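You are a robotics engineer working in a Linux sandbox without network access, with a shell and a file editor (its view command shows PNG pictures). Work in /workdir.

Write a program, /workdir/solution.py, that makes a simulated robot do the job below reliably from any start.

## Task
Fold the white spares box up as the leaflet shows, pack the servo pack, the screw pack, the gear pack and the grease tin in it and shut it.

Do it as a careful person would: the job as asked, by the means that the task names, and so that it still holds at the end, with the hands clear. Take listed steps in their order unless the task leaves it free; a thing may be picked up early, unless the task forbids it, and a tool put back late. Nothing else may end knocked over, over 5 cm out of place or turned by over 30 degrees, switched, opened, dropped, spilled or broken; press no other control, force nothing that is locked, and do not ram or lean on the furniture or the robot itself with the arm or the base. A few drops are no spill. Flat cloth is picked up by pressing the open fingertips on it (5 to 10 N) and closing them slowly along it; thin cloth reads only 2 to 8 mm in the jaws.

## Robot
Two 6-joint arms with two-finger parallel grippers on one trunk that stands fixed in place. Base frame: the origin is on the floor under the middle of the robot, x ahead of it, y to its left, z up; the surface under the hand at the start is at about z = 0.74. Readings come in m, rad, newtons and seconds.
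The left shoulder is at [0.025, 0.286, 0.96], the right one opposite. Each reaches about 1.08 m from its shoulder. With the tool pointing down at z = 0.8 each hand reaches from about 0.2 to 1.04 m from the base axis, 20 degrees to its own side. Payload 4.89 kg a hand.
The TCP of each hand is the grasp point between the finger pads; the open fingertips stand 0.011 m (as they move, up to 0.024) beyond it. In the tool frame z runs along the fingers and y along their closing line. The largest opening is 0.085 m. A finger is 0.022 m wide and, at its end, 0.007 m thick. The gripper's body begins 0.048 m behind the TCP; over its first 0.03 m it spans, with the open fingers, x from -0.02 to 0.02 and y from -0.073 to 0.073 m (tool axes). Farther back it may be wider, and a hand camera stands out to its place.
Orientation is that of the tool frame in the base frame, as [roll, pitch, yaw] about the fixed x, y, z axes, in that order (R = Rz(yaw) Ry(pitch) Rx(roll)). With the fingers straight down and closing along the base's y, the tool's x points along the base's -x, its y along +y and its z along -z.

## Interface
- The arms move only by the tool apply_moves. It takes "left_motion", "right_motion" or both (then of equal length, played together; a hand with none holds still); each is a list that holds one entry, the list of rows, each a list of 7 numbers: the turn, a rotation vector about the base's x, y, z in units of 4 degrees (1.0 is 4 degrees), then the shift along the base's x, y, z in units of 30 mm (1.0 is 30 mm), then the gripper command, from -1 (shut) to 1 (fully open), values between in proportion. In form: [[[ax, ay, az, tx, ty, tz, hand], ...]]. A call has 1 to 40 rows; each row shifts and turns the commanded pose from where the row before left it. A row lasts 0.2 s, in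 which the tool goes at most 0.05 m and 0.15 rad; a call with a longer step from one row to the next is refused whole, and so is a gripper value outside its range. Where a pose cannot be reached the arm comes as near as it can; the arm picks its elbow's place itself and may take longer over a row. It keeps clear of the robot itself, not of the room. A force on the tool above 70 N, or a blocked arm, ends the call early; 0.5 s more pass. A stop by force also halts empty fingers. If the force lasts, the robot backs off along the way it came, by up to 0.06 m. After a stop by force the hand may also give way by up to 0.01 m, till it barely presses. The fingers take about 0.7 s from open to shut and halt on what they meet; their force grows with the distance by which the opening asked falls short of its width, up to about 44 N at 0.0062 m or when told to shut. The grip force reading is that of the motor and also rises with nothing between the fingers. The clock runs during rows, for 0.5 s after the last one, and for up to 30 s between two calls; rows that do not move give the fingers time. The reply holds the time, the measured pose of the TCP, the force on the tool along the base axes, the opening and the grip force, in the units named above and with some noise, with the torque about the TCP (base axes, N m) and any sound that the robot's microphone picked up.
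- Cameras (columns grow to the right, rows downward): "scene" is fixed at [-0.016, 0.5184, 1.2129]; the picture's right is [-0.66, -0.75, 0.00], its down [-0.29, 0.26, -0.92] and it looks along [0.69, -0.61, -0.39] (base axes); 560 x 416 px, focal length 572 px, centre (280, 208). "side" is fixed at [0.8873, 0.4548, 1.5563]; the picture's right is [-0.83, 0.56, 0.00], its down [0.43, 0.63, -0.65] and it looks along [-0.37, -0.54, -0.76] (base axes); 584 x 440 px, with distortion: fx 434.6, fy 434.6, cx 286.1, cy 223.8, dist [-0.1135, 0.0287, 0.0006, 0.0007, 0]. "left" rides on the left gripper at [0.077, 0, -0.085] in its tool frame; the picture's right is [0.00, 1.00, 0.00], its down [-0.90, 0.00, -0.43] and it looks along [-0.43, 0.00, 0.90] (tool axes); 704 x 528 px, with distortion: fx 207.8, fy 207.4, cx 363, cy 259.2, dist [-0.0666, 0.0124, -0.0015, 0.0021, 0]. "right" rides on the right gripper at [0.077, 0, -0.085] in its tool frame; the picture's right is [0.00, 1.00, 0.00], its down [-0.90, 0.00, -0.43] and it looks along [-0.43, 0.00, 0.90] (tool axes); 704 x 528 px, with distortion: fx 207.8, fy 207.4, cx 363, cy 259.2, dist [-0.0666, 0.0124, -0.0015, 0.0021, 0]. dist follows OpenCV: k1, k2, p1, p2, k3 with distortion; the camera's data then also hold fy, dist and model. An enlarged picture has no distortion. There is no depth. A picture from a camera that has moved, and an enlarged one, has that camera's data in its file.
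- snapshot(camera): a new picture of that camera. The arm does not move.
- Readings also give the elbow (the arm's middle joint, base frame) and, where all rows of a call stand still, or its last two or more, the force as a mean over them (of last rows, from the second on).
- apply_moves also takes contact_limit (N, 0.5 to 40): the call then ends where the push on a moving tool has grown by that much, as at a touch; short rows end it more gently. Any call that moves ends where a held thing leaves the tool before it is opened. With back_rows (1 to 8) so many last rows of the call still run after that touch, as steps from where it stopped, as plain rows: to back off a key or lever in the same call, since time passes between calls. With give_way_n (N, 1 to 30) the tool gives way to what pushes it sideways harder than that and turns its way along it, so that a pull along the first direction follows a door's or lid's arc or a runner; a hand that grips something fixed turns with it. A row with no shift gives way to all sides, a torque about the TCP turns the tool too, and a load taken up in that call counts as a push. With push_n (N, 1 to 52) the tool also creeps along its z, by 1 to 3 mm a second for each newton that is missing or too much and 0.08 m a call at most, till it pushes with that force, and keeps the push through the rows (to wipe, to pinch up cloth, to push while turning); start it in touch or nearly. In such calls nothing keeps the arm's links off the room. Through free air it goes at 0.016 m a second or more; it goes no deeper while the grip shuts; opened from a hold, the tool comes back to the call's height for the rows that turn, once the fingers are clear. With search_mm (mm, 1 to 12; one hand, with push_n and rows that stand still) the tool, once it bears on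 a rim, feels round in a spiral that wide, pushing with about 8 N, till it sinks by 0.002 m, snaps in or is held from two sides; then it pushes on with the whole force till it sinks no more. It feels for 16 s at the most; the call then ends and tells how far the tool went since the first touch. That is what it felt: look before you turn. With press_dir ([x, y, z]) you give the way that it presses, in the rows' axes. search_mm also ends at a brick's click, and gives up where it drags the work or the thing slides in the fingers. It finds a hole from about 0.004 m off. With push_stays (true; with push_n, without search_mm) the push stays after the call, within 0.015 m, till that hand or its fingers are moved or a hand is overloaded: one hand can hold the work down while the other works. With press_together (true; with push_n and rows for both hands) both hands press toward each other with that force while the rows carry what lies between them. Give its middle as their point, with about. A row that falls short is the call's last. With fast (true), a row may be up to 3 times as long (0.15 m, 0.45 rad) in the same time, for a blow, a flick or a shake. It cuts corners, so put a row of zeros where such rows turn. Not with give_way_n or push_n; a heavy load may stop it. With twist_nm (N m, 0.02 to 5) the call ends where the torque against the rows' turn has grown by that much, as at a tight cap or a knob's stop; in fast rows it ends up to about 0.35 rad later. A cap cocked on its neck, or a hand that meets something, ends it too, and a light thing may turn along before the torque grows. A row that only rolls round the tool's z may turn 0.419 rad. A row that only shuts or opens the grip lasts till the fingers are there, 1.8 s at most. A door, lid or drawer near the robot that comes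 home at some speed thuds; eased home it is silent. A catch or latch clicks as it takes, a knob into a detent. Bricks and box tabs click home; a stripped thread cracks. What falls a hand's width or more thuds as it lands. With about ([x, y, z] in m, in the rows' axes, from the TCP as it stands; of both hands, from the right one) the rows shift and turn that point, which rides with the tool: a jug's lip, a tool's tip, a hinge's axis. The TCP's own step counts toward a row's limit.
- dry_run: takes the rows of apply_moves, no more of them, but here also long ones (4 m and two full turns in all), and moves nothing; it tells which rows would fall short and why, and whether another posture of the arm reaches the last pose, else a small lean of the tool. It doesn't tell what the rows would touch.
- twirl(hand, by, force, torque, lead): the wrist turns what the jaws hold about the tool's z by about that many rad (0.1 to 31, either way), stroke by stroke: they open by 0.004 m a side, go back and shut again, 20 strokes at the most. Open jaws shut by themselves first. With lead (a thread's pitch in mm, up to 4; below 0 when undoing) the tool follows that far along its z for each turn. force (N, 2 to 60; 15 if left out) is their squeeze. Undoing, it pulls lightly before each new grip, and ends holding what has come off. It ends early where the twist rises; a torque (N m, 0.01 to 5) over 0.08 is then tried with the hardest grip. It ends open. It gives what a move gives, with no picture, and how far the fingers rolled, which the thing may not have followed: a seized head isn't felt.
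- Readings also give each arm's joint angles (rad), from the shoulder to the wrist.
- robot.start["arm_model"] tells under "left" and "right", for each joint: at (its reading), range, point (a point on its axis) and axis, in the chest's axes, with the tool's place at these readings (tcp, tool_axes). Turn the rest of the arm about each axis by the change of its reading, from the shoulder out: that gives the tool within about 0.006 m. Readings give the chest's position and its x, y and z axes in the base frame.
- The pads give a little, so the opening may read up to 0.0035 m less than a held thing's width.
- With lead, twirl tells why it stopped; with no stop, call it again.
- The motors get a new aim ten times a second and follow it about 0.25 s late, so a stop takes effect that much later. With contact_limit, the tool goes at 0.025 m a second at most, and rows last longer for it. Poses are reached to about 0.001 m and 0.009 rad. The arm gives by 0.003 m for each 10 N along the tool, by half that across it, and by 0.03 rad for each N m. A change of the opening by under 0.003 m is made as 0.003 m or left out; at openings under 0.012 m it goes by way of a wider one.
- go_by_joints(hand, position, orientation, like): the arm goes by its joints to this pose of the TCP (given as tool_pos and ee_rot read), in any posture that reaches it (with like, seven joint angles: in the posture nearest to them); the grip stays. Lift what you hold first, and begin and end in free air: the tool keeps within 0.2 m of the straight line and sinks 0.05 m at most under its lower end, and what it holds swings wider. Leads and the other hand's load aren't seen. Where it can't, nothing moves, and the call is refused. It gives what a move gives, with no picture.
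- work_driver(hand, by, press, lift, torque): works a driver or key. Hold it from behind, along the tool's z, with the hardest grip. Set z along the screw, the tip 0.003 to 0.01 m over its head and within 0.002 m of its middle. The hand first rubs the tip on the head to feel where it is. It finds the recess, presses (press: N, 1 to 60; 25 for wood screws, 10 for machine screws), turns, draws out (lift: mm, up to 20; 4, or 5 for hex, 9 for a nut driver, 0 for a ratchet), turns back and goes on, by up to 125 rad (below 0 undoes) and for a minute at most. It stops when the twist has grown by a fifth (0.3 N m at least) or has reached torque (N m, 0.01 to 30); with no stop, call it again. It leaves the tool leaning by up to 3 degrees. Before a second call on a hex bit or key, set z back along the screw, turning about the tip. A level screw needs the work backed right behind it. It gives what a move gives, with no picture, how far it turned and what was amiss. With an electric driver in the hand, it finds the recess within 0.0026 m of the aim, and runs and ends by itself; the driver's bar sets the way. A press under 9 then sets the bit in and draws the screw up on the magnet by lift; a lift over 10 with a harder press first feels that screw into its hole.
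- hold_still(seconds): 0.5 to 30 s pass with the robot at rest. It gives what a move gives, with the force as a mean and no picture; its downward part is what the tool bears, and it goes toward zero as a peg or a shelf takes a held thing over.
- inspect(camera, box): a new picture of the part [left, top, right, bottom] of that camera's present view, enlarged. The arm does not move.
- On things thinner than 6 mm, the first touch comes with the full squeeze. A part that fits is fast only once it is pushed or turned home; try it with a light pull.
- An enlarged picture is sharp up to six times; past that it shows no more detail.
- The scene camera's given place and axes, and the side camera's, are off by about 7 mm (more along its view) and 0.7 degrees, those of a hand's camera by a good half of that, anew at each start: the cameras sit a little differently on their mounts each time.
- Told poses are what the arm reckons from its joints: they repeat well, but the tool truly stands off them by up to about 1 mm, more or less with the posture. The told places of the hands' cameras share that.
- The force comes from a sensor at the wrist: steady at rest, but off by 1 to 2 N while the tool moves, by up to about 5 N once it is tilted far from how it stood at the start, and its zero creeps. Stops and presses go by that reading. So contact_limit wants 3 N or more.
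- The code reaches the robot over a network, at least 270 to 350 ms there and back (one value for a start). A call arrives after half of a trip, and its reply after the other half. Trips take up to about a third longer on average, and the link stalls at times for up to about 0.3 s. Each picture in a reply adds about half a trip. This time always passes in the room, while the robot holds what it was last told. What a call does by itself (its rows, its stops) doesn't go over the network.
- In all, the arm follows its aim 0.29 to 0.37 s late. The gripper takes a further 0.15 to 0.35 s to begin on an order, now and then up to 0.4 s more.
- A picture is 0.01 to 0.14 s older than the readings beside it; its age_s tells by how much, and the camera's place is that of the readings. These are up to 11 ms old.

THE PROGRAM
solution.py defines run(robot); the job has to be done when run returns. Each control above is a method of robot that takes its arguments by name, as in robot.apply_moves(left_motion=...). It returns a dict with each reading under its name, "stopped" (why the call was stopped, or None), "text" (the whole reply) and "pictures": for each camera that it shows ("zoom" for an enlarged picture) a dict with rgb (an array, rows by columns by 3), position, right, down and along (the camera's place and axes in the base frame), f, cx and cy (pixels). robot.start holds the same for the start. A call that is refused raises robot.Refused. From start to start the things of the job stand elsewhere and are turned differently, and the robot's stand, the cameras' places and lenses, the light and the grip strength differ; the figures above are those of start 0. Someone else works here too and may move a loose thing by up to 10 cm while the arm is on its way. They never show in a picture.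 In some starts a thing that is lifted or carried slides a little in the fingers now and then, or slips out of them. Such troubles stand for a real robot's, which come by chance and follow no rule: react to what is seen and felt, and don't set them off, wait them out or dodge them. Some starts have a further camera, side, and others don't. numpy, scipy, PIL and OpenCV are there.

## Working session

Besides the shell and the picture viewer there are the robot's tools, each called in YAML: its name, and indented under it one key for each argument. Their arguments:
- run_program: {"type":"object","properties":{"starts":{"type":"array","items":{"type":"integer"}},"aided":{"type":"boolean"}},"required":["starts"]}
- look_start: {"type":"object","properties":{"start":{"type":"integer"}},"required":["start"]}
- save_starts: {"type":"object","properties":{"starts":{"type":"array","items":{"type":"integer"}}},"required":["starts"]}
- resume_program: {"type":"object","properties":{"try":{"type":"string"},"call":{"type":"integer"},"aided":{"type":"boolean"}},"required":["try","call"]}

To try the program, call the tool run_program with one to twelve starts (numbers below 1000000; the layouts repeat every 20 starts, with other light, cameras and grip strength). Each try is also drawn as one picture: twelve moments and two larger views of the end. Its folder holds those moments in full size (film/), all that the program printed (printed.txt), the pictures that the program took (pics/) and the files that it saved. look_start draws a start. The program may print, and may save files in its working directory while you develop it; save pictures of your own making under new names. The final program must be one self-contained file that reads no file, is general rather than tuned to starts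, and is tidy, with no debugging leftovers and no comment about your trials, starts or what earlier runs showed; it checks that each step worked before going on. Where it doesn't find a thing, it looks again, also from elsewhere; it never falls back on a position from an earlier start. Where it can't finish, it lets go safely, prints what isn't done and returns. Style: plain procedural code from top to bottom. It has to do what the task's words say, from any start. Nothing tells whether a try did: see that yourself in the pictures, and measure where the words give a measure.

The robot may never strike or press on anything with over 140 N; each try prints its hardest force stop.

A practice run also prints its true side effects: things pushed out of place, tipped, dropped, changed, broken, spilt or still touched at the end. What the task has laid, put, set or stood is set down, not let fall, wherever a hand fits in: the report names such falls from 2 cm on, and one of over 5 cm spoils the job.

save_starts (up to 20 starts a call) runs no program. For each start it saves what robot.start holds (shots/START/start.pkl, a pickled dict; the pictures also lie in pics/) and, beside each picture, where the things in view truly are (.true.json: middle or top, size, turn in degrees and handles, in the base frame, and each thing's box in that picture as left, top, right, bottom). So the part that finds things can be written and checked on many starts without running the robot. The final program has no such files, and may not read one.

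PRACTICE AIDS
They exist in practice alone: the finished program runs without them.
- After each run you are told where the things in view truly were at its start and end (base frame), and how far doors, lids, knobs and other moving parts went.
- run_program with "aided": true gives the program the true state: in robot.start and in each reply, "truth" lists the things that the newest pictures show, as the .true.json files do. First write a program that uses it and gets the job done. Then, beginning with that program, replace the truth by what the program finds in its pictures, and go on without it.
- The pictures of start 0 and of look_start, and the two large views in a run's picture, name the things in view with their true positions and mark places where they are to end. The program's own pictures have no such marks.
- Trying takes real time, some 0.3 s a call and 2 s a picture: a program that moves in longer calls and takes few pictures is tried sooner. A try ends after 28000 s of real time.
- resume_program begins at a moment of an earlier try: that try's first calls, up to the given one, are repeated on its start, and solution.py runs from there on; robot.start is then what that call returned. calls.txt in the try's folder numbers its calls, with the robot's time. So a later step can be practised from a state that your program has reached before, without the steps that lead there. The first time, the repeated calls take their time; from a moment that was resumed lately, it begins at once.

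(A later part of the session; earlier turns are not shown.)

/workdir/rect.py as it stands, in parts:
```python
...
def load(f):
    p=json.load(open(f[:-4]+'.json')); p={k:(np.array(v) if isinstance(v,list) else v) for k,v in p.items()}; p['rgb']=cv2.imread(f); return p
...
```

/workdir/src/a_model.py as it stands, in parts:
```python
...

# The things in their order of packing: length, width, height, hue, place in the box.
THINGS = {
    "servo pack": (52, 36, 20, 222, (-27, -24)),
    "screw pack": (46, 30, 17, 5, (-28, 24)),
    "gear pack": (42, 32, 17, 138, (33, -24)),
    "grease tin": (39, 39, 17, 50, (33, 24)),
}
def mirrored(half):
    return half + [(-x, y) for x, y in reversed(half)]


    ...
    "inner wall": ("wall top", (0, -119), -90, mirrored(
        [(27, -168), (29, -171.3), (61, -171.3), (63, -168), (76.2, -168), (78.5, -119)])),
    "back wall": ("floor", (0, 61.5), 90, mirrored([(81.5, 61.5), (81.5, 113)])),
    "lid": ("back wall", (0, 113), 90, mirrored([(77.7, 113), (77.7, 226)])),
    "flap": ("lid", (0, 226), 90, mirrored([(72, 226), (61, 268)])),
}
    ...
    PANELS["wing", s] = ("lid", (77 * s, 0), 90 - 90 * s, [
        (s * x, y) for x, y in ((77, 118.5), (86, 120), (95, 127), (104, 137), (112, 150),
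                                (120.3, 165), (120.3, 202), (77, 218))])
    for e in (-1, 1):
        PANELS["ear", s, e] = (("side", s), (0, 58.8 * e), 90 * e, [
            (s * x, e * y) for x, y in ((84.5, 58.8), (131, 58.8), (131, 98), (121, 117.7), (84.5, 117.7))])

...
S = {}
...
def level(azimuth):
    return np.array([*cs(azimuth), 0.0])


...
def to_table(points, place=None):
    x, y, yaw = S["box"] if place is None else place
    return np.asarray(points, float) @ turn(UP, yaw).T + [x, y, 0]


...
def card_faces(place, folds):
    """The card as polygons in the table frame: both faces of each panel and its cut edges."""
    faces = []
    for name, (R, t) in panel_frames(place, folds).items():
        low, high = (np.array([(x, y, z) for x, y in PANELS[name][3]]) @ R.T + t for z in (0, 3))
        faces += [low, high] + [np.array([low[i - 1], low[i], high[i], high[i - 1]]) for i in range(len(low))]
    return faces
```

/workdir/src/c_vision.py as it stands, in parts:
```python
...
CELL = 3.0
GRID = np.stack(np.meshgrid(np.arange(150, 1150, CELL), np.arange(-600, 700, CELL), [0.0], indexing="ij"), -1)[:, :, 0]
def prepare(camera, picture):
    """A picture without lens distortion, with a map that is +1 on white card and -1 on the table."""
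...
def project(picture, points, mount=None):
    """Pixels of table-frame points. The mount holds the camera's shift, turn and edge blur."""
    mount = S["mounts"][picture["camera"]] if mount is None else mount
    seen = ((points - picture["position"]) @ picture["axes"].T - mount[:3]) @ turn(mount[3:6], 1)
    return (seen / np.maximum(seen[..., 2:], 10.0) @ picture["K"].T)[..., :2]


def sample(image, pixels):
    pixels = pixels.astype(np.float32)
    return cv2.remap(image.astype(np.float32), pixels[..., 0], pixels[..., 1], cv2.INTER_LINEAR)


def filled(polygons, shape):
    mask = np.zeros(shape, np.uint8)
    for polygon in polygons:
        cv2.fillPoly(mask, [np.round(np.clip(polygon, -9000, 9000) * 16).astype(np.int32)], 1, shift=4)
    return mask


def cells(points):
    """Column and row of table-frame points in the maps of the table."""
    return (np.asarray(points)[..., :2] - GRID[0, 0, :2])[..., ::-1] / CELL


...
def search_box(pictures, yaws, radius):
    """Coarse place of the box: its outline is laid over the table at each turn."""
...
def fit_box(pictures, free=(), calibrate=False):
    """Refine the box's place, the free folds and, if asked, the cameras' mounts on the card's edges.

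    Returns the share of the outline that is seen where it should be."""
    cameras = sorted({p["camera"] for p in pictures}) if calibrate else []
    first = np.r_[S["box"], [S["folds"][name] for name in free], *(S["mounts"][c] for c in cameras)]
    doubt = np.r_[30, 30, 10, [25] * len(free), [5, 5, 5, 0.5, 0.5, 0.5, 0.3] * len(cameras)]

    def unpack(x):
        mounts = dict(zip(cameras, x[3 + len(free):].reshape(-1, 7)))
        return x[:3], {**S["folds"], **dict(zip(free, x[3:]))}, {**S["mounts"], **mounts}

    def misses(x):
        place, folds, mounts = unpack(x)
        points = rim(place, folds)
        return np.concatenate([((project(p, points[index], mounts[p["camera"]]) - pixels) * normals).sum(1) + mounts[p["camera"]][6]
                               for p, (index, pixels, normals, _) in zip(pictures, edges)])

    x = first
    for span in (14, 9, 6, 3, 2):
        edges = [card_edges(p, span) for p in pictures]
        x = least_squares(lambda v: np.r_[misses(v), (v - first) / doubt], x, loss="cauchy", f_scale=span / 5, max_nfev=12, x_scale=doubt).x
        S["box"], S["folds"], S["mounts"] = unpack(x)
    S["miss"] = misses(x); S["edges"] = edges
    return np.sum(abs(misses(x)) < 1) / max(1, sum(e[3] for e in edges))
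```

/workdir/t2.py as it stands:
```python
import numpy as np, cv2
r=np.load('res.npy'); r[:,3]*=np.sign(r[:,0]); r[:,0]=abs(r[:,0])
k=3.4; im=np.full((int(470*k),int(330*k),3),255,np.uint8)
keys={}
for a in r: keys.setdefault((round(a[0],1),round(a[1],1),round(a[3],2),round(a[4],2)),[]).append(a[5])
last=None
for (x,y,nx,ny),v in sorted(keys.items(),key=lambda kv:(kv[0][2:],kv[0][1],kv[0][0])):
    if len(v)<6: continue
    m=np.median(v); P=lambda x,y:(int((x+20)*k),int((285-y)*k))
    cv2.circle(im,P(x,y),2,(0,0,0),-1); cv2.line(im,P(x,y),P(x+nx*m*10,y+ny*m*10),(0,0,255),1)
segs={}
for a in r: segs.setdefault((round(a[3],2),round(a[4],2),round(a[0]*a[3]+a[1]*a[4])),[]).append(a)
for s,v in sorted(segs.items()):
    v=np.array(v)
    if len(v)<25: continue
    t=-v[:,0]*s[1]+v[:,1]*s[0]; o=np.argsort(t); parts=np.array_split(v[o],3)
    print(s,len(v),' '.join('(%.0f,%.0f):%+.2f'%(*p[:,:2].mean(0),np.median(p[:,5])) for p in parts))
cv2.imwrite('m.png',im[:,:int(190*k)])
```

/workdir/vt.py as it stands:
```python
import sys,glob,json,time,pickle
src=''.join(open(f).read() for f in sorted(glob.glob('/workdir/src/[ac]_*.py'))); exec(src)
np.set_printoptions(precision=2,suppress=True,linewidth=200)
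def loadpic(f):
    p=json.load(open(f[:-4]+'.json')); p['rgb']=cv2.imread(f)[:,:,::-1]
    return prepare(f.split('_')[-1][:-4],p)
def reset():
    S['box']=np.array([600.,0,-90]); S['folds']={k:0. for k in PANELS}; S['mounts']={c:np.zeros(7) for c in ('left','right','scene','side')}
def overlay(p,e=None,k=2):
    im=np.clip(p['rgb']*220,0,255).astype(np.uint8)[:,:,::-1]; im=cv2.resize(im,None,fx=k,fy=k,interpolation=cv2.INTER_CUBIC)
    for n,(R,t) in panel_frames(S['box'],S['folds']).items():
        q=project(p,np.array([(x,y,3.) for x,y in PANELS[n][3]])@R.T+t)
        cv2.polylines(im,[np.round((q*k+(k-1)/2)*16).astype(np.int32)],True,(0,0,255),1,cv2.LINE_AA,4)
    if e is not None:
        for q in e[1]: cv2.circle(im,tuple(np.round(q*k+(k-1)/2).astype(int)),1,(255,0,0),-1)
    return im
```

```bash
cd /workdir; python3 - <<'E'
s=open('src/a_model.py').read()
s=s.replace("[(27, -168), (29, -171.3), (61, -171.3), (63, -168), (76.2, -168), (78.5, -119)]","[(27, -167.7), (29, -170.7), (61, -170.7), (63, -167.7), (75.9, -167.7), (78.8, -119)]")
s=s.replace("[(77.7, 113), (77.7, 226)]","[(78.2, 113), (78.2, 226.5)]").replace('(0, 226), 90, mirrored([(72, 226), (61, 268)])','(0, 226.5), 90, mirrored([(72.6, 226.5), (60.9, 268.8)])')
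s=s.replace("""((77, 118.5), (86, 120), (95, 127), (104, 137), (112, 150),
                                (120.3, 165), (120.3, 202), (77, 218))""","""((77, 119.5), (86, 121), (95, 127.7), (104, 137.7), (112, 150.7),
                                (120.3, 166.3), (120.3, 202.8), (77, 219.8))""")
s=s.replace("((84.5, 58.8), (131, 58.8), (131, 98), (121, 117.7), (84.5, 117.7))","((84.5, 58.8), (130.8, 58.8), (130.8, 97.5), (120.7, 117.5), (84.5, 117.5))")
open('src/a_model.py','w').write(s)
E
python3 t.py | grep -v "^      "; python3 t2.py | sed 's/np.float64//g'
```

```text
runs/038_start1 coarse [705. 219. 160.] 2.3s
  survey [707.32 222.58 161.41] 0.86 0.4s
  all [705.79 225.91 161.59] 0.79 0.6s rms 0.21 [ 0.81  1.28  4.76 -0.09  0.27 -0.31  0.19] [ 2.61  0.51 -3.27 -0.16  0.43 -0.1   0.04]
runs/038_start12 coarse [561. -33. -64.] 2.3s
  survey [563.08 -33.55 -62.55] 0.96 0.4s
  all [565.23 -32.22 -62.24] 0.88 0.6s rms 0.22 [ 1.95  0.36  3.46 -0.27  0.27 -0.41 -0.1 ] [-1.3  -0.48 12.42  0.11  0.31  0.24  0.16]
runs/038_start18 coarse [ 621.  138. -100.] 2.4s
  survey [ 615.72  135.48 -100.51] 0.94 0.4s
  all [618.5  141.22 -99.7 ] 0.88 0.6s rms 0.30 [ 6.31  3.27  0.32  0.04  0.41 -0.78  0.09] [-2.83 -3.12 -2.78  0.12  0.3  -0.27  0.27]
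runs/038_start19 coarse [567.  84. -72.] 2.3s
  survey [565.45  83.87 -74.05] 0.96 0.4s
  all [568.02  89.61 -74.56] 0.90 0.6s rms 0.23 [ 3.96  2.75 -2.54  0.18  0.25  0.67 -0.1 ] [-2.11  0.46 -1.23 -0.26 -0.37  0.45 -0.16]
((-0.0), (-1.0), 118) 446 (92,-118):+0.16 (103,-118):+0.14 (114,-118):+0.14
((-0.0), (-1.0), 168) 348 (6,-168):+0.09 (17,-168):+0.09 (59,-168):+0.12
((-0.0), (-1.0), 171) 274 (36,-171):+0.09 (45,-171):+0.04 (54,-171):+0.07
((0.0), (1.0), 118) 422 (115,118):-0.13 (106,118):-0.12 (97,118):-0.11
((0.0), (1.0), 226) 40 (75,226):+0.28 (75,226):+0.04 (75,226):+0.13
((0.0), (1.0), 269) 646 (47,269):+0.28 (27,269):+0.23 (9,269):+0.30
((0.16), (-0.99), -105) 37 (80,120):+0.13 (81,120):-0.06 (83,120):-0.15
((0.37), (0.93), 233) 553 (112,206):+0.04 (99,211):+0.15 (86,216):+0.15
((0.6), (-0.8), -46) 26 (89,123):-0.11 (91,125):-0.31 (91,125):-0.08
((0.74), (-0.67), -15) 145 (97,130):-0.22 (99,132):-0.09 (101,134):-0.09
((0.85), (-0.52), 16) 190 (106,141):-0.25 (108,144):-0.13 (110,147):-0.06
((0.88), (-0.47), 28) 186 (114,154):-0.12 (116,157):-0.23 (117,161):-0.23
((0.89), (-0.45), 161) 241 (123,-112):+0.07 (126,-106):+0.03 (129,-101):+0.02
((0.89), (0.45), 161) 282 (129,102):-0.08 (126,107):+0.01 (123,112):-0.01
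((0.96), (0.27), 130) 617 (70,235):+0.06 (67,246):-0.01 (64,259):-0.02
((1.0), (-0.06), 86) 626 (77,-157):-0.03 (77,-142):+0.07 (78,-128):+0.02
((1.0), (-0.0), 78) 85 (78,132):-0.27 (78,221):+0.25 (78,223):-0.17
((1.0), (0.0), 120) 529 (120,174):-0.03 (120,184):-0.02 (120,195):-0.07
((1.0), (-0.0), 131) 1099 (131,-82):-0.04 (131,-2):-0.02 (131,82):+0.05
((1.0), (0.0), 133) 1913 (133,-38):-0.13 (133,-1):-0.11 (133,37):-0.10
```

```bash
cd /workdir; python3 - <<'E'
s=open('src/a_model.py').read()
s=s.replace("length, width, height, hue, place","length, width, height, colour, place").replace("20, 222,",'20, "blue",').replace("17, 5,",'17, "red",').replace("17, 138,",'17, "green",').replace("17, 50,",'17, "yellow",')
open('src/a_model.py','w').write(s)
s=open('src/c_vision.py').read()
s=s.replace("[5, 5, 5, 0.5, 0.5, 0.5, 0.3]","[5, 5, 8, 0.5, 0.5, 0.5, 0.3]")
s+='''

# ---------------------------------------------------------------- finding the table and the things

def spread(mask, distance):
    return cv2.distanceTransform((~mask).astype(np.uint8), cv2.DIST_L2, 5) * CELL <= distance


def footprint(place=None):
    return filled([cells(f) for f in card_faces(S["box"] if place is None else place, S["folds"])], GRID.shape[:2]) > 0


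def map_table(pictures):
    """Mark the table top, and what stands on it or beside it, around the blank."""
    blank = footprint()
    brown, other, raised = [], [], []
    for picture in pictures:
        pixels = project(picture, GRID)
        colour = np.log(sample(cv2.GaussianBlur(picture["rgb"], (0, 0), 1.5), pixels) + 0.005)
        warm = sample(picture["card"], pixels) < -0.5
        red, green, blue = (colour - np.median(colour[spread(blank, 60) & ~spread(blank, 15) & warm], axis=0)).transpose(2, 0, 1)
        brown.append((abs(red - green) < 0.1) & (abs(green - blue) < 0.16) & (green > -0.9) & (green < 0.42))
        other.append(~brown[-1] & (green > -0.7))
        raised.append(warm & (green > 0.42))
    top = cv2.morphologyEx((np.any(brown, 0) & ~np.any(other, 0)).astype(np.uint8), cv2.MORPH_OPEN, np.ones((5, 5), np.uint8))
    _, labels = cv2.connectedComponents(top)
    top = np.isin(labels, labels[spread(blank, 30) & (top > 0)])
    S["table"] = filled([cv2.convexHull(np.argwhere(top)[:, ::-1].astype(np.int32))[:, 0]], top.shape) > 0
    blocked = (S["table"] & ~top & ~spread(blank, 12)) | np.all(raised, 0) & ~S["table"]
    S["blocked"] = spread(~spread(~blocked, 42), 42)
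    S["top"] = top


def colourful(rgb, colour):
    """0 to 1: how clearly the pixels have that colour."""
    red, green, blue = np.log(rgb + 0.02).transpose(2, 0, 1)
    excess = {"red": red - np.maximum(green, blue) - 0.5, "yellow": np.minimum(red, green) - blue - 0.55,
              "green": green - np.maximum(red, blue) - 0.06, "blue": blue - np.maximum(red, green) - 0.1}[colour]
    return np.clip(excess / 0.2, 0, 1) * (rgb.max(2) > 0.15)


def thing_outline(name, place, margin=0.0):
    a, b = THINGS[name][0] / 2 + margin, THINGS[name][1] / 2 + margin
    corners = [a * level(t) for t in range(0, 360, 15)] if a == b else [(a, b, 0), (-a, b, 0), (-a, -b, 0), (a, -b, 0)]
    return to_table(corners, place)


def find_thing(name, pictures, centre, radius, floor=0.0):
    """Place of a thing on the table within radius of centre, or None."""
    length, width, height, colour, _ = THINGS[name]
    cell = 1.0 if radius < 150 else 3.0
    steps = np.arange(-radius - 40, radius + 40, cell)
    grid = np.stack(np.meshgrid(centre[0] + steps, centre[1] + steps, [floor + height], indexing="ij"), -1)[:, :, 0]
    own = np.array([colourful(sample(p["rgb"], project(p, grid)), colour) for p in pictures])
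    card = np.array([sample(p["card"], project(p, grid)) for p in pictures])
    seen = np.maximum(own, 0.4 * np.clip(card + 0.6, 0, 1)).mean(0).astype(np.float32)
    coloured = cv2.blur(own.max(0).astype(np.float32), (int(width / cell),) * 2)
    allowed = (coloured > 0.15) & (sample(S["table"], cells(grid)) > 0.5) & (np.hypot(steps[:, None], steps) <= radius)
    if not allowed.any():
        return None
    best, half = (-np.inf, None), int(42 / cell)
    for yaw in np.arange(0, 180, 2 * cell) if length > width else [0]:
        inside, around = (cv2.resize(filled([(thing_outline(name, (0, 0, yaw), m)[:, 1::-1] / cell + half) * 4 + 1.5], (8 * half + 4,) * 2)
                                     .astype(np.float32), (2 * half + 1,) * 2, interpolation=cv2.INTER_AREA) for m in (0, 6))
        score = cv2.filter2D(seen, -1, inside / inside.sum() - (around - inside) / (around - inside).sum())
        score[~allowed] = -np.inf
        if score.max() > best[0]:
            best = (score.max(), (*grid.reshape(-1, 3)[score.argmax(), :2], yaw))
    S["score"] = best[0]
    return np.array(best[1]) if best[0] > 0.25 else None
'''
open('src/c_vision.py','w').write(s)
E
cat >> vt.py <<'E'
def truth(i):
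    T={}
    for f in glob.glob(f'/workdir/shots/{i%20}/pics/*.true.json'):
        for t in json.load(open(f))['things']: T[t['name']]=t
    return T
def mapimg(P):
    im=np.clip(np.max([sample(p['rgb'],project(p,GRID)) for p in P],0)*200,0,255).astype(np.uint8)[:,:,::-1].copy()
    for m,c in ((S['table'],(0,255,0)),(S['blocked'],(0,0,255)),(S['top'],(255,255,0)),(footprint(),(255,0,0))):
        cv2.drawContours(im,cv2.findContours(m.astype(np.uint8),cv2.RETR_LIST,cv2.CHAIN_APPROX_NONE)[0],-1,c,1)
    return im
E
cat > t.py <<'E'
exec(open('/workdir/vt.py').read())
ims=[]
for d in sorted(glob.glob('runs/038*')):
    reset(); fs=[f for f in sorted(glob.glob(d+'/pics/*.png')) if '/000_' not in f]; T=truth(int(d.split('start')[1]))
    P=[loadpic(f) for f in fs]
    search_box(P[:2],range(-180,180,4),500); fit_box(P[:2],calibrate=True); q=fit_box(P,calibrate=True); map_table(P[:2]); print(d)
    for n in THINGS:
        t=time.time(); a=find_thing(n,P[:2],(650,50),500); tr=np.r_[np.array(T[n]['centre'][:2])*1000,T[n]['yaw']]
        e=lambda a: None if a is None else np.r_[(a-tr)[:2],((a-tr)[2]+90)%180-90]
        print('  ',n,e(a),'%.2f %.1fs'%(S['score'],time.time()-t),[(e(find_thing(n,[p],tr,100)),round(float(S['score']),2)) for p in P[2:] if np.linalg.norm(p['position'][:2]-tr[:2])<130])
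    ims.append(mapimg(P[:2])[::-1,::-1])
cv2.imwrite('m.png',cv2.resize(np.vstack([np.hstack(ims[:2]),np.hstack(ims[2:])]),None,fx=1.5,fy=1.5))
E
python3 t.py
```

```text
runs/038_start1
   servo pack [ 1.  1. -3.] 0.51 0.2s [(array([ 2.,  1., -1.]), 0.63)]
   screw pack [  8.  -1. -76.] 0.27 0.2s []
   gear pack [ 0.  1. -3.] 0.61 0.2s []
   grease tin [ 0.  3. 41.] 0.77 0.1s []
runs/038_start12
   servo pack [18.  3. 72.] 0.47 0.2s []
   screw pack [-3.  2.  0.] 0.43 0.2s []
   gear pack [ 1. -1. -7.] 0.67 0.2s [(array([ 1., -2.,  1.]), 0.72), (array([-1., -1.,  1.]), 0.79)]
   grease tin [  0.   4. -51.] 0.38 0.0s []
runs/038_start18
   servo pack [ -9.   0. -85.] 0.47 0.2s []
   screw pack [-10.   7. -83.] 0.33 0.2s []
   gear pack [-1.  1.  3.] 0.59 0.2s []
   grease tin [  0.  -3. -68.] 0.33 0.1s [(array([  3.,  -1., -68.]), 0.87)]
runs/038_start19
   servo pack [12.  0. 86.] 0.51 0.2s [(array([ 3., -3., -2.]), 0.63)]
   screw pack [  7.   4. -87.] 0.40 0.2s []
   gear pack [ 1. -1. -3.] 0.69 0.2s [(array([ 1.,  0., -1.]), 0.76)]
   grease tin [-1. -3. 72.] 0.53 0.1s []
```

View /workdir/m.png

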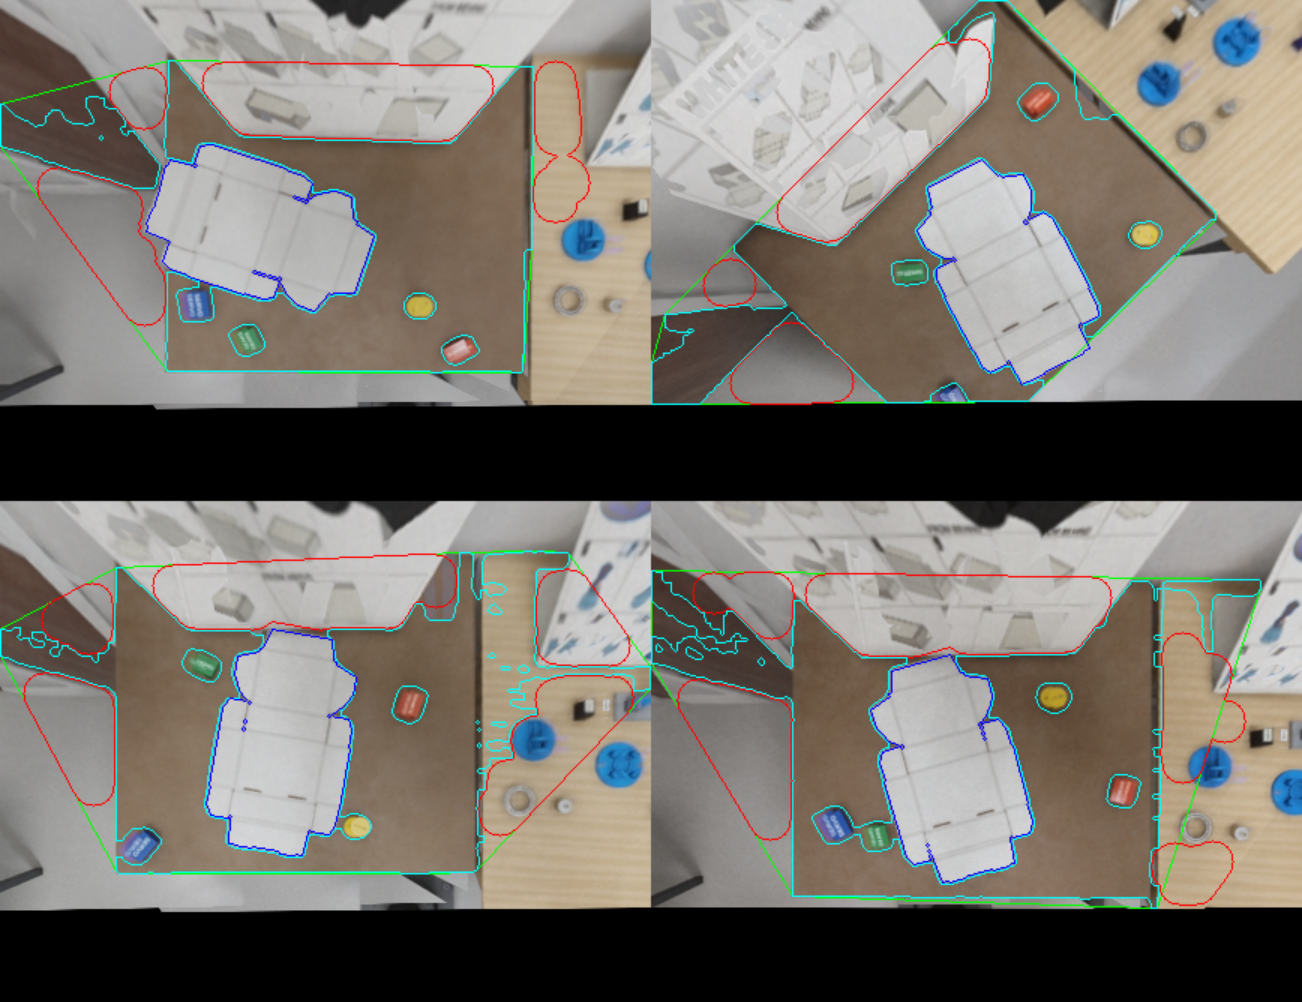

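```bash
cd /workdir; python3 - <<'E'
s=open('src/c_vision.py').read()
a=s.index('def spread('); b=s.index('def colourful')
s=s[:a]+'''def outline(place):
    """The flat blank's panels, laid on the table at that place."""
    return [to_table([(x, y, 0) for x, y in panel[3]], place) for panel in PANELS.values()]


def distance_from(polygons):
    """Map of the table with each cell's distance from the nearest polygon."""
    return cv2.distanceTransform(1 - filled([cells(p) for p in polygons], GRID.shape[:2]), cv2.DIST_L2, 5) * CELL


def find_table(pictures):
    """The free rectangle of table top around the blank, as each side's outward normal and offset."""
    away = distance_from(outline(S["box"]))
    votes = 0
    for picture in pictures:
        pixels = project(picture, GRID)
        colour = np.log(sample(cv2.GaussianBlur(picture["rgb"], (0, 0), 1.5), pixels) + 0.005)
        brown = np.median(colour[(away > 15) & (away < 60) & (sample(picture["card"], pixels) < -0.5)], axis=0)
        red, green, blue = (colour - brown).transpose(2, 0, 1)
        like = (abs(red - green) < 0.09) & (abs(green - blue) < 0.16) & (green > -0.9) & (green < -0.5 * brown[1])
        votes = votes + np.where(like, 1.0, -1.0 * (green > -0.7))
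    votes = np.where(away < 6, 0.2, np.sign(votes))[::2, ::2].ravel()
    middle = to_table([0, 49, 0])
    best = (-np.inf, None)
    for yaw in range(-45, 45):
        normals = np.array([level(yaw + 90 * k) for k in range(4)])
        reach = (GRID[::2, ::2].reshape(-1, 3) - middle) @ normals.T
        limits = np.full(4, 150.0)
        for k in list(range(4)) * 3:
            band = (reach[:, k] >= 0) & (reach[:, k - 1] < limits[k - 1]) & (reach[:, k - 3] < limits[k - 3])
            limits[k] = 3 + 3 * np.cumsum(np.bincount((reach[band, k] / 3).astype(int), votes[band])).argmax()
        score = votes[(reach < limits).all(1)].sum()
        if score > best[0]:
            best = (score, (normals, limits + normals @ middle))
    S["table"] = best[1]


def room(points):
    """How far points lie inside each side of the table."""
    normals, offsets = S["table"]
    return offsets - np.asarray(points)[..., :2] @ normals[:, :2].T


'''+s[b:]
a=s.index('def find_thing')
s=s[:a]+'''def match_thing(name, pictures, centre, radius, floor):
    """Best place for a thing's silhouette within radius of centre, and how well it fits there."""
    length, width, height, colour, _ = THINGS[name]
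    cell = 1.0 if radius < 50 else 3.0
    half = int(66 / cell)
    steps = np.arange(-radius - 50, radius + 50, cell)
    grid = np.stack(np.meshgrid(centre[0] + steps, centre[1] + steps, [floor + height], indexing="ij"), -1)[:, :, 0]
    own = [colourful(sample(p["rgb"], project(p, grid)), colour) for p in pictures]
    seen = [np.maximum(o, 0.4 * np.clip(sample(p["card"], project(p, grid)) + 0.6, 0, 1)).astype(np.float32) for o, p in zip(own, pictures)]
    coloured = cv2.blur(np.max(own, 0).astype(np.float32), (int(width / cell),) * 2)
    allowed = (coloured > 0.15) & (room(grid).min(2) > 0) & (np.hypot(steps[:, None], steps) <= radius)
    best = (0.0, None)
    for yaw in np.arange(0, 180, 2 * cell) if length > width else [0]:
        score = 0
        for picture, image in zip(pictures, seen):
            eye = picture["position"] - [centre[0], centre[1], floor]
            masks = []
            for margin in (0, 6):
                top = thing_outline(name, (0, 0, yaw), margin)
                hull = cv2.convexHull(np.r_[top, top + (eye - top) * height / eye[2]][:, 1::-1].astype(np.float32))[:, 0]
                fine = filled([(hull / cell + half) * 4 + 1.5], (8 * half + 4,) * 2).astype(np.float32)
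                masks.append(cv2.resize(fine, (2 * half + 1,) * 2, interpolation=cv2.INTER_AREA))
            inside, around = masks[0], masks[1] - masks[0]
            score = score + cv2.filter2D(image, -1, inside / inside.sum() - around / around.sum()) / len(pictures)
        score[~allowed] = 0
        if score.max() > best[0]:
            best = (score.max(), np.array([*grid.reshape(-1, 3)[score.argmax(), :2], yaw]))
    return best


def find_thing(name, pictures, centre, radius, floor=0.0):
    """Place of a thing within radius of centre, or None if it is not seen there."""
    score, place = match_thing(name, pictures, centre, radius, floor)
    if place is not None:
        score, place = match_thing(name, pictures, place, 24, floor)
    S["score"] = score
    return place if score > 0.25 else None
'''
open('src/c_vision.py','w').write(s)
s=open('vt.py').read()
s=s[:s.index('def mapimg')]+'''def mapimg(P):
    im=np.clip(np.max([sample(p['rgb'],project(p,GRID)) for p in P],0)*200,0,255).astype(np.uint8)[:,:,::-1].copy()
    for m,c in ((room(GRID).min(2)>0,(0,255,0)),(distance_from(outline(S['box']))<1,(255,0,0))):
        cv2.drawContours(im,cv2.findContours(m.astype(np.uint8),cv2.RETR_LIST,cv2.CHAIN_APPROX_NONE)[0],-1,c,1)
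    return im
'''
open('vt.py','w').write(s)
E
cat > t.py <<'E'
exec(open('/workdir/vt.py').read())
ims=[]; out={}
for i in range(20):
    reset(); T=truth(i); st=pickle.load(open(f'shots/{i}/start.pkl','rb'))
    P=[prepare(c,st['pictures'][c]) for c in ('left','right','scene')]
    search_box(P,range(-180,180,4),500); q=fit_box(P,calibrate=True); q=fit_box(P,calibrate=True); t=time.time(); find_table(P); b=T['white spares box']
    print(i,'box err',S['box']-[b['centre'][0]*1000,b['centre'][1]*1000,b['yaw']],'q %.2f'%q,'table %.1fs'%(time.time()-t),np.degrees(np.arctan2(S['table'][0][0,1],S['table'][0][0,0])).round(),S['table'][1].round(),end=' ')
    out[i]=dict(table=S['table'],box=np.array([b['centre'][0]*1000,b['centre'][1]*1000,b['yaw']]),things={})
    for n in THINGS:
        a=find_thing(n,P,(650,50),500); tr=np.r_[np.array(T[n]['centre'][:2])*1000,T[n]['yaw']]; out[i]['things'][n]=tr
        e=lambda a: None if a is None else '%.0fmm %.0f'%(np.linalg.norm((a-tr)[:2]),0 if 'tin' in n else ((a-tr)[2]+90)%180-90)
        print('|',e(a),'%.2f'%S['score'],end=' ')
    print()
    ims.append(mapimg(P)[::-1,::-1])
pickle.dump(out,open('layouts.pkl','wb'))
cv2.imwrite('m.png',cv2.resize(np.vstack([np.hstack(ims[k:k+5]) for k in range(0,20,5)]),None,fx=.75,fy=.75,interpolation=cv2.INTER_AREA))
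E
python3 t.py
```

```text
0 box err [-0.68 -3.79  0.42] q 0.97 table 0.4s 0.0 [ 889.  320. -406.  415.] | 3mm -1 0.54 | 4mm -1 0.60 | 4mm 0 0.84 | 8mm 0 0.56 
1 box err [ 1.27 -2.74 -0.41] q 0.87 table 0.5s -1.0 [ 877.  371. -406.  355.] | 5mm -1 0.63 | 4mm 2 0.37 | 4mm 1 0.76 | 1mm 0 0.57 
2 box err [-6.69  1.33 -0.03] q 0.99 table 0.4s 2.0 [ 831.  402. -339.  336.] | 6mm -1 0.77 | 7mm -1 0.47 | 7mm -1 0.76 | 8mm 0 0.63 
3 box err [-0.27  2.78  0.45] q 0.98 table 0.4s 1.0 [ 894.  313. -405.  425.] | 4mm 2 0.79 | 3mm 0 0.60 | 2mm 0 0.57 | 3mm 0 0.81 
4 box err [ 0.81  0.51 -0.29] q 0.90 table 0.4s 0.0 [ 883.  422. -406.  313.] | 1mm -1 0.77 | 1mm 1 0.73 | 1mm -1 0.86 | 3mm 0 0.78 
5 box err [0.97 1.7  0.7 ] q 0.94 table 0.4s 0.0 [ 950.  422. -461.  313.] | 3mm 0 0.74 | 5mm 3 0.61 | 2mm 1 0.81 | 4mm 0 0.74 
6 box err [-0.35  0.05  0.4 ] q 0.59 table 0.4s 0.0 [ 842.  369. -359.  360.] | 1mm 0 0.51 | 1mm -1 0.52 | 1mm 1 0.80 | 1mm 0 0.72 
7 box err [-3.56 -3.4  -0.31] q 0.96 table 0.4s 0.0 [ 842.  314. -353.  415.] | 4mm 1 0.77 | 3mm -1 0.68 | 4mm 0 0.65 | 3mm 0 0.73 
8 box err [ 3.58  1.52 -0.15] q 0.96 table 0.4s 0.0 [ 848.  422. -365.  313.] | 6mm -1 0.67 | 6mm 2 0.46 | 4mm 1 0.87 | 6mm 0 0.75 
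9 box err [-5.56 -2.7  -0.42] q 0.96 table 0.4s -1.0 [ 847.  331. -349.  452.] | 3mm 1 0.51 | 5mm -1 0.37 | 3mm -1 0.49 | None 0.22 
10 box err [-0.38 -3.27 -0.44] q 0.90 table 0.4s 0.0 [ 943.  369. -454.  366.] | 2mm 2 0.62 | 1mm 0 0.52 | 3mm -1 0.77 | 5mm 0 0.71 
11 box err [ 2.03 -2.61  0.08] q 0.79 table 0.4s 0.0 [ 895.  312. -406.  417.] | 3mm 0 0.75 | 1mm -5 0.59 | 4mm -2 0.83 | 2mm 0 0.72 
12 box err [-0.92 -3.66 -0.67] q 0.92 table 0.4s -45.0 [ 820.  696.  -82. -201.] | 4mm 4 0.62 | 9mm -4 0.46 | 4mm -1 0.85 | 5mm 0 0.81 
13 box err [-1.18 -4.14  0.31] q 0.96 table 0.4s 0.0 [ 877.  315. -406.  414.] | 4mm -2 0.75 | 5mm 1 0.58 | 4mm 2 0.87 | 6mm 0 0.75 
14 box err [ 0.06  0.62 -0.12] q 0.91 table 0.4s 0.0 [ 840.  366. -357.  369.] | 0mm -1 0.75 | 2mm 0 0.68 | 0mm -1 0.84 | 1mm 0 0.75 
15 box err [-3.21  1.41 -0.32] q 0.95 table 0.4s -45.0 [ 816.  688.  -84. -193.] | 2mm -3 0.77 | 4mm 0 0.71 | 3mm 0 0.72 | 4mm 0 0.51 
16 box err [-2.32 -4.67 -0.53] q 0.91 table 0.4s 0.0 [ 888.  416. -405.  319.] | 4mm 1 0.76 | 6mm -4 0.59 | 4mm 0 0.77 | 5mm 0 0.77 
17 box err [0.09 0.18 0.64] q 0.86 table 0.4s 0.0 [ 843.  368. -360.  361.] | 2mm 0 0.66 | 1mm 0 0.68 | 2mm 0 0.81 | 1mm 0 0.71 
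18 box err [-3.86 -8.22  0.25] q 0.89 table 0.4s 0.0 [ 888.  457. -375.  272.] | 10mm -1 0.47 | 10mm 1 0.61 | 9mm 1 0.83 | 9mm 0 0.75 
19 box err [-3.51  3.41 -0.17] q 0.89 table 0.4s 1.0 [ 842.  414. -353.  327.] | 5mm -2 0.78 | 4mm 1 0.73 | 5mm -1 0.81 | 4mm 0 0.79 
```

View /workdir/m.png

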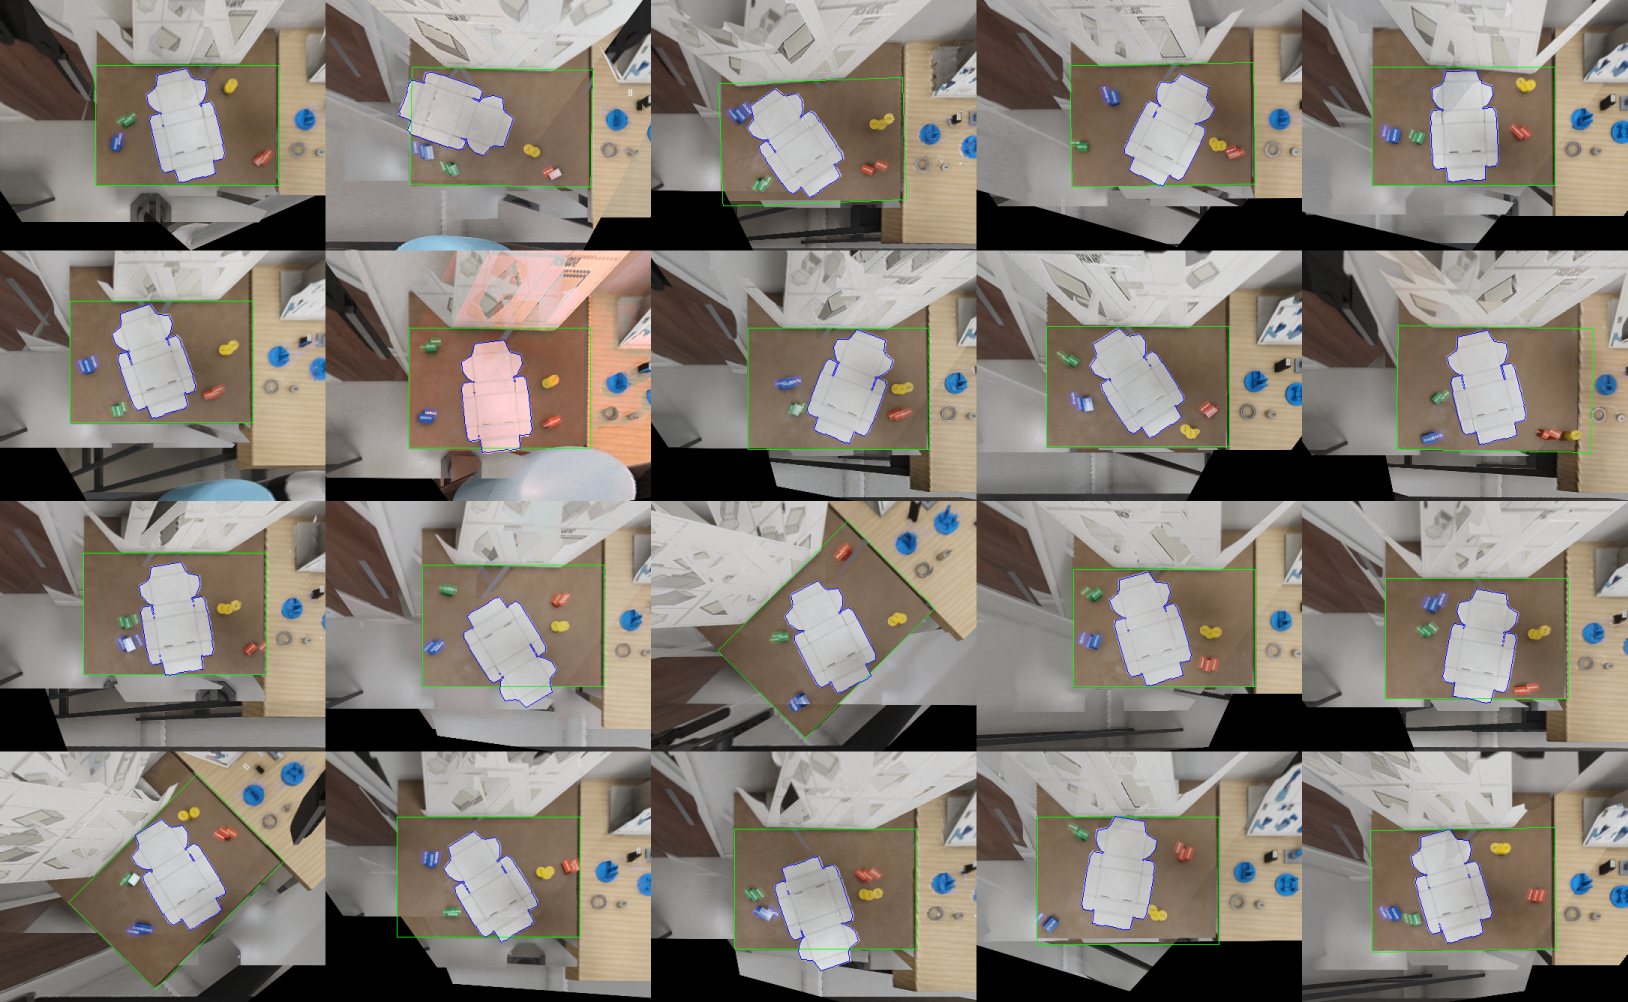

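```bash
cd /workdir; for r in 019 020 021; do echo "== $r"; grep -E "^#" runs/${r}*/printed.txt | cut -c1-150 | head -40; tail -12 runs/${r}*/solution.py | cut -c1-250; done
```

```text
== 019
#20 sides box [0.596, 0.05] -87.0 0 bw=0 fw=0 iw=-0 lbe=0 lfe=-0 ls=58 rbe=0 rfe=0 rs=59 wt=-0
#25 held 140 box [0.597, 0.05] -87.0 0 bw=0 fw=0 iw=-0 lbe=-4 lfe=-4 ls=138 rbe=-3 rfe=-3 rs=137 wt=-0
#27 free box [0.597, 0.05] -87.0 0 bw=-0 fw=0 lbe=-1 lfe=-1 ls=78 rbe=-1 rfe=-1 rlw=0 rs=77 wt=-0
#29 held 140 box [0.597, 0.049] -86.0 0 bw=0 fw=0 iw=-0 lbe=-4 lfe=-4 ls=138 rbe=-4 rfe=-4 rs=138 wt=-0
#31 free box [0.597, 0.049] -86.0 0 bw=-0 fw=0 lbe=-1 lfe=-1 ls=82 rbe=-1 rfe=-1 rlw=0 rs=82 wt=-0
#33 held 150 box [0.598, 0.048] -86.0 0 bw=0 fw=-0 iw=-0 lbe=-17 lfe=-17 ls=144 rbe=-18 rfe=-17 rs=145 wt=-0
#35 free box [0.598, 0.048] -86.0 0 bw=-0 fw=0 lbe=-4 lfe=-4 ls=85 rbe=-5 rfe=-4 rlw=0 rs=85 wt=-0
#37 held 158 box [0.598, 0.047] -86.0 0 bw=0 fw=0 iw=-0 lbe=-28 lfe=-28 ls=149 rbe=-28 rfe=-27 rs=148 wt=-0
#39 free box [0.598, 0.047] -86.0 0 bw=0 fw=0 lbe=-11 lfe=-11 ls=88 rbe=-11 rfe=-10 rlw=0 rs=88 wt=-0
#41 held 165 box [0.599, 0.046] -86.0 0 bw=0 fw=0 iw=-0 lbe=-51 lfe=-51 ls=156 rbe=-48 rfe=-48 rs=155 wt=-0
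#43 free box [0.599, 0.046] -86.0 0 bw=-0 fw=0 lbe=-28 lfe=-28 ls=91 rbe=-26 rfe=-26 rlw=0 rs=91 wt=-0
#45 held 165 box [0.599, 0.046] -86.0 0 bw=0 fw=0 iw=-0 lbe=-70 lfe=-70 ls=160 rbe=-70 rfe=-69 rs=160 wt=-0
#47 free box [0.599, 0.046] -86.0 0 bw=0 fw=0 lbe=-40 lfe=-40 ls=96 rbe=-39 rfe=-39 rlw=-0 rs=96 wt=-0
    R=ori(90-90*s,lean)
    return tip(P,R,off=(-11,0,0)) if a<90+90-lean else touch(P,m,R)
def both(f): return dict(left=[f(-1,a) for a in A],right=[f(1,a) for a in A])
def run(robot):
    init(robot); box_truth()
    park(-1); press(1); side(-1,110); park(1); press(-1); side(1,110); zoom('scene',tag='sides')
    park(-1)
    def go(A,say=True,off=1.5): move(left=[side_at(-1,a,off=off) for a in A],right=[side_at(1,a,off=off) for a in A],say=say)
    go([50],False,20)
    for top,wait in ((140,1),(140,25),(150,1),(158,1),(165,1),(165,25)):
        go(list(range(60,top,8))+[top]*3); robot.hold_still(seconds=wait); zoom('scene',tag='held %d'%top)
        go(list(range(top,60,-10))+[60],False); zoom('scene',tag='free')
== 020
#26 held box [0.596, 0.05] -87.0 0 bw=0 fw=-0 iw=-0 lbe=-20 lfe=-19 ls=146 rbe=-19 rfe=-18 rs=146 wt=0
#29 free box [0.596, 0.05] -87.0 0 bw=-0 fw=0 lbe=-8 lfe=-8 llw=0 ls=85 rbe=-7 rfe=-7 rs=85 wt=-0
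#35 20 box [0.596, 0.05] -87.0 0 bw=0 fw=0 lbe=-8 lfe=-8 ls=85 lid=-0 rbe=17 rlw=-0 rs=86 wt=-0
#37 50 box [0.596, 0.05] -87.0 0 bw=0 fw=0 lbe=-8 lfe=-8 ls=85 lid=-0 rbe=46 rlw=-0 rs=90 wt=-0
#39 90 box [0.596, 0.05] -87.0 0 bw=0 fw=0 lbe=-8 lfe=-8 ls=85 lid=-0 rbe=91 rlw=-0 rs=91 wt=-0
#41 155 box [0.596, 0.05] -87.0 0 bw=0 fw=0 lbe=-8 lfe=-8 ls=85 lid=-0 rbe=151 rfe=-7 rs=81 wt=-0
#43 ear box [0.596, 0.05] -87.0 0 bw=0 fw=0 lbe=-8 lfe=-8 ls=85 lid=-0 rbe=81 rlw=-0 rs=80 wt=-0
#65 ears box [0.596, 0.05] -87.0 0 bw=0 fw=0 lbe=85 lfe=84 llw=0 ls=81 rbe=81 rfe=85 rs=80 wt=-0
#75 pinched box [0.598, 0.05] -87.0 0 bw=0 fw=7 iw=69 lbe=84 lfe=84 ls=81 rbe=81 rfe=85 rs=80 wt=14
#77 90 box [0.598, 0.05] -87.0 0 bw=0 fw=88 iw=1 lbe=84 lfe=89 ls=80 rbe=81 rfe=89 rs=80 wt=2
#79 free box [0.598, 0.05] -87.0 0 bw=0 fw=45 iw=25 lbe=84 lfe=84 ls=80 rbe=81 rfe=85 rs=80 wt=6
#84 gripped box [0.597, 0.05] -87.0 0 bw=0 fw=44 iw=25 lbe=84 lfe=86 llw=0 ls=90 rbe=81 rfe=85 wt=6
#87 a box [0.598, 0.05] -87.0 0 bw=-0 fw=84 iw=25 lbe=84 lfe=89 ls=90 rbe=81 rfe=88 rs=80 wt=6
#89 b box [0.6, 0.05] -85.0 0 bw=-0 fw=91 iw=41 lbe=84 lfe=90 ls=90 rbe=81 rfe=92 rs=80 wt=12
#91 110 box [0.6, 0.05] -85.0 0 bw=-0 fw=80 iw=52 lbe=84 lfe=89 ls=90 rbe=81 rfe=88 rs=80 wt=13
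#93 140 box [0.6, 0.05] -85.0 0 bw=-0 fw=84 iw=55 lbe=84 lfe=89 ls=90 rbe=81 rfe=88 rs=80 wt=14
#95 165 box [0.599, 0.05] -86.0 0 bw=-0 fw=90 iw=65 lbe=84 lfe=90 ls=90 rbe=81 rfe=90 rs=80 wt=15
#97 180 box [0.599, 0.05] -86.0 0 bw=-0 fw=90 iw=75 lbe=84 lfe=90 ls=90 rbe=81 rfe=91 rs=80 wt=17
    move(**{h:[at(sa,-3)]},step=0.003); zoom('scene',(0,50,30),tag='touch')
    move(**{h:[at(a,-3) for a in np.arange(sa,91,1.)]}); zoom('scene',(0,50,30),tag='closed')
    move(**{h:[at(90,-8)]},step=0.003); zoom('scene',(0,50,30),tag='pressed')

def grip_side(s,y=15,z=28):
    h=HAND[s]; R=ori(-90)
    move(**{h:[tip([s*81.5,y,110],R,56),tip([s*81.5,y,110],R,56),tip([s*81.5,y,z],R,56)]},say=False)
    move(**{h:[tip([s*81.5,y,z],R,g) for g in (44,32,20,10,0,0,0)]})
def run(robot):
    init(robot); box_truth(); walls(); ears()
    press_back(-1); front(1); park(-1); grip_side(-1); zoom('scene',(0,-60,30),tag='gripped')
    roll(1,25)
== 021
#4 squared box [0.596, 0.049] -87.0 0 bw=0 fw=0 lbe=85 lfe=84 llw=0 ls=92 rbe=81 rfe=85 rs=92 wt=-0
#7 free box [0.596, 0.049] -87.0 0 bw=0 fw=0 lbe=85 lfe=84 llw=0 ls=86 rbe=81 rfe=85 rs=86 wt=-0
#18 pinched box [0.597, 0.051] -86.0 0 bw=0 fw=7 iw=14 lbe=85 lfe=84 ls=87 rbe=81 rfe=85 rs=86 wt=64
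#20 90 box [0.597, 0.051] -86.0 0 bw=0 fw=87 iw=-7 lbe=85 lfe=89 ls=87 rbe=81 rfe=89 rs=85 wt=11
#22 free box [0.597, 0.051] -86.0 0 bw=0 fw=45 iw=1 lbe=85 lfe=84 ls=87 rbe=81 rfe=85 rs=85 wt=32
#25 30 box [0.597, 0.051] -86.0 0 bw=0 fw=82 iw=3 lbe=85 lfe=89 ls=87 rbe=81 rfe=88 rs=84 wt=42
#27 70 box [0.597, 0.051] -86.0 0 bw=0 fw=89 iw=8 lbe=84 lfe=90 ls=87 rbe=81 rfe=94 rs=85 wt=60
#29 100 box [0.597, 0.051] -86.0 0 bw=0 fw=90 iw=19 lbe=84 lfe=92 ls=88 rbe=81 rfe=96 rs=87 wt=76
#31 120 box [0.597, 0.051] -86.0 0 bw=0 fw=90 iw=32 lbe=84 lfe=94 ls=88 rbe=81 rfe=94 rs=88 wt=80
#33 140 box [0.597, 0.051] -86.0 0 bw=0 fw=89 iw=55 lbe=84 lfe=91 ls=88 rbe=81 rfe=91 rs=88 wt=82
#37 astride box [0.594, 0.05] -86.0 0 bw=-0 fw=88 iw=49 lbe=84 lfe=89 ls=89 rbe=81 rfe=89 rs=89 wt=86
#39 stop box [0.594, 0.049] -88.0 0 bw=-0 fw=87 iw=47 lbe=84 lfe=89 ls=89 rbe=81 rfe=89 rs=89 wt=86
#42 gap 27 box [0.595, 0.053] -87.0 0 bw=0 fw=89 iw=54 lbe=84 lfe=90 ls=90 rbe=80 rfe=90 rs=90 wt=96
#44 gap 15 box [0.593, 0.055] -86.0 0 bw=0 fw=89 iw=64 lbe=84 lfe=90 ls=90 rbe=80 rfe=90 rs=90 wt=96
#46 gap 0 box [0.587, 0.056] -86.0 1 bw=1 fw=89 iw=67 lbe=84 lfe=90 ls=90 rbe=80 rfe=90 rs=90 wt=94
#48 open box [0.579, 0.057] -86.0 0 bw=-0 fw=88 iw=56 lbe=84 lfe=90 ls=90 rbe=80 rfe=90 rs=90 wt=92
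#51 end box [0.618, 0.177] -86.0 15 bw=-1 fw=89 iw=74 lbe=84 lfe=90 ls=90 rbe=80 rfe=90 rs=89 wt=89
        move(**{h:[over_at(s,a) for a in range(a0,a1+1,5)]}); zoom('scene',(0,-60,30),tag=str(a1))
def click(s,x=35,z=22):
    h=HAND[s]; R=ori(90-90*s)
    at=lambda y,g,z=z: tip([s*x,y+g/2,z],R,g)
    move(**{h:[at(-85,72,110),at(-85,72,110),at(-85,72)]},say=False); zoom('scene',(0,-60,30),tag='astride')
    move(**{h:[at(-63.5,48)]},step=0.002); zoom('scene',(0,-60,30),tag='stop')
    for G in (range(45,25,-3),range(24,14,-3),(12,9,6,3,0,0)):
        move(**{h:[tip([s*x,-63.3+max(g,9)/2,z],R,g) for g in G for _ in (0,1)]}); zoom('scene',(0,-60,30),tag='gap %d'%G[-1])
    move(**{h:[tip([s*x,-58.5,z],R,g) for g in (10,20,30,30)]}); zoom('scene',(0,-60,30),tag='open')
def run(robot):
    init(robot); box_truth(); square_sides(); park(1,z=160)
    press_back(-1,x=-20); front(1); fold_over(1); park(-1); click(-1); park(1); park(-1); zoom('scene',(0,-60,30),tag='end')
```

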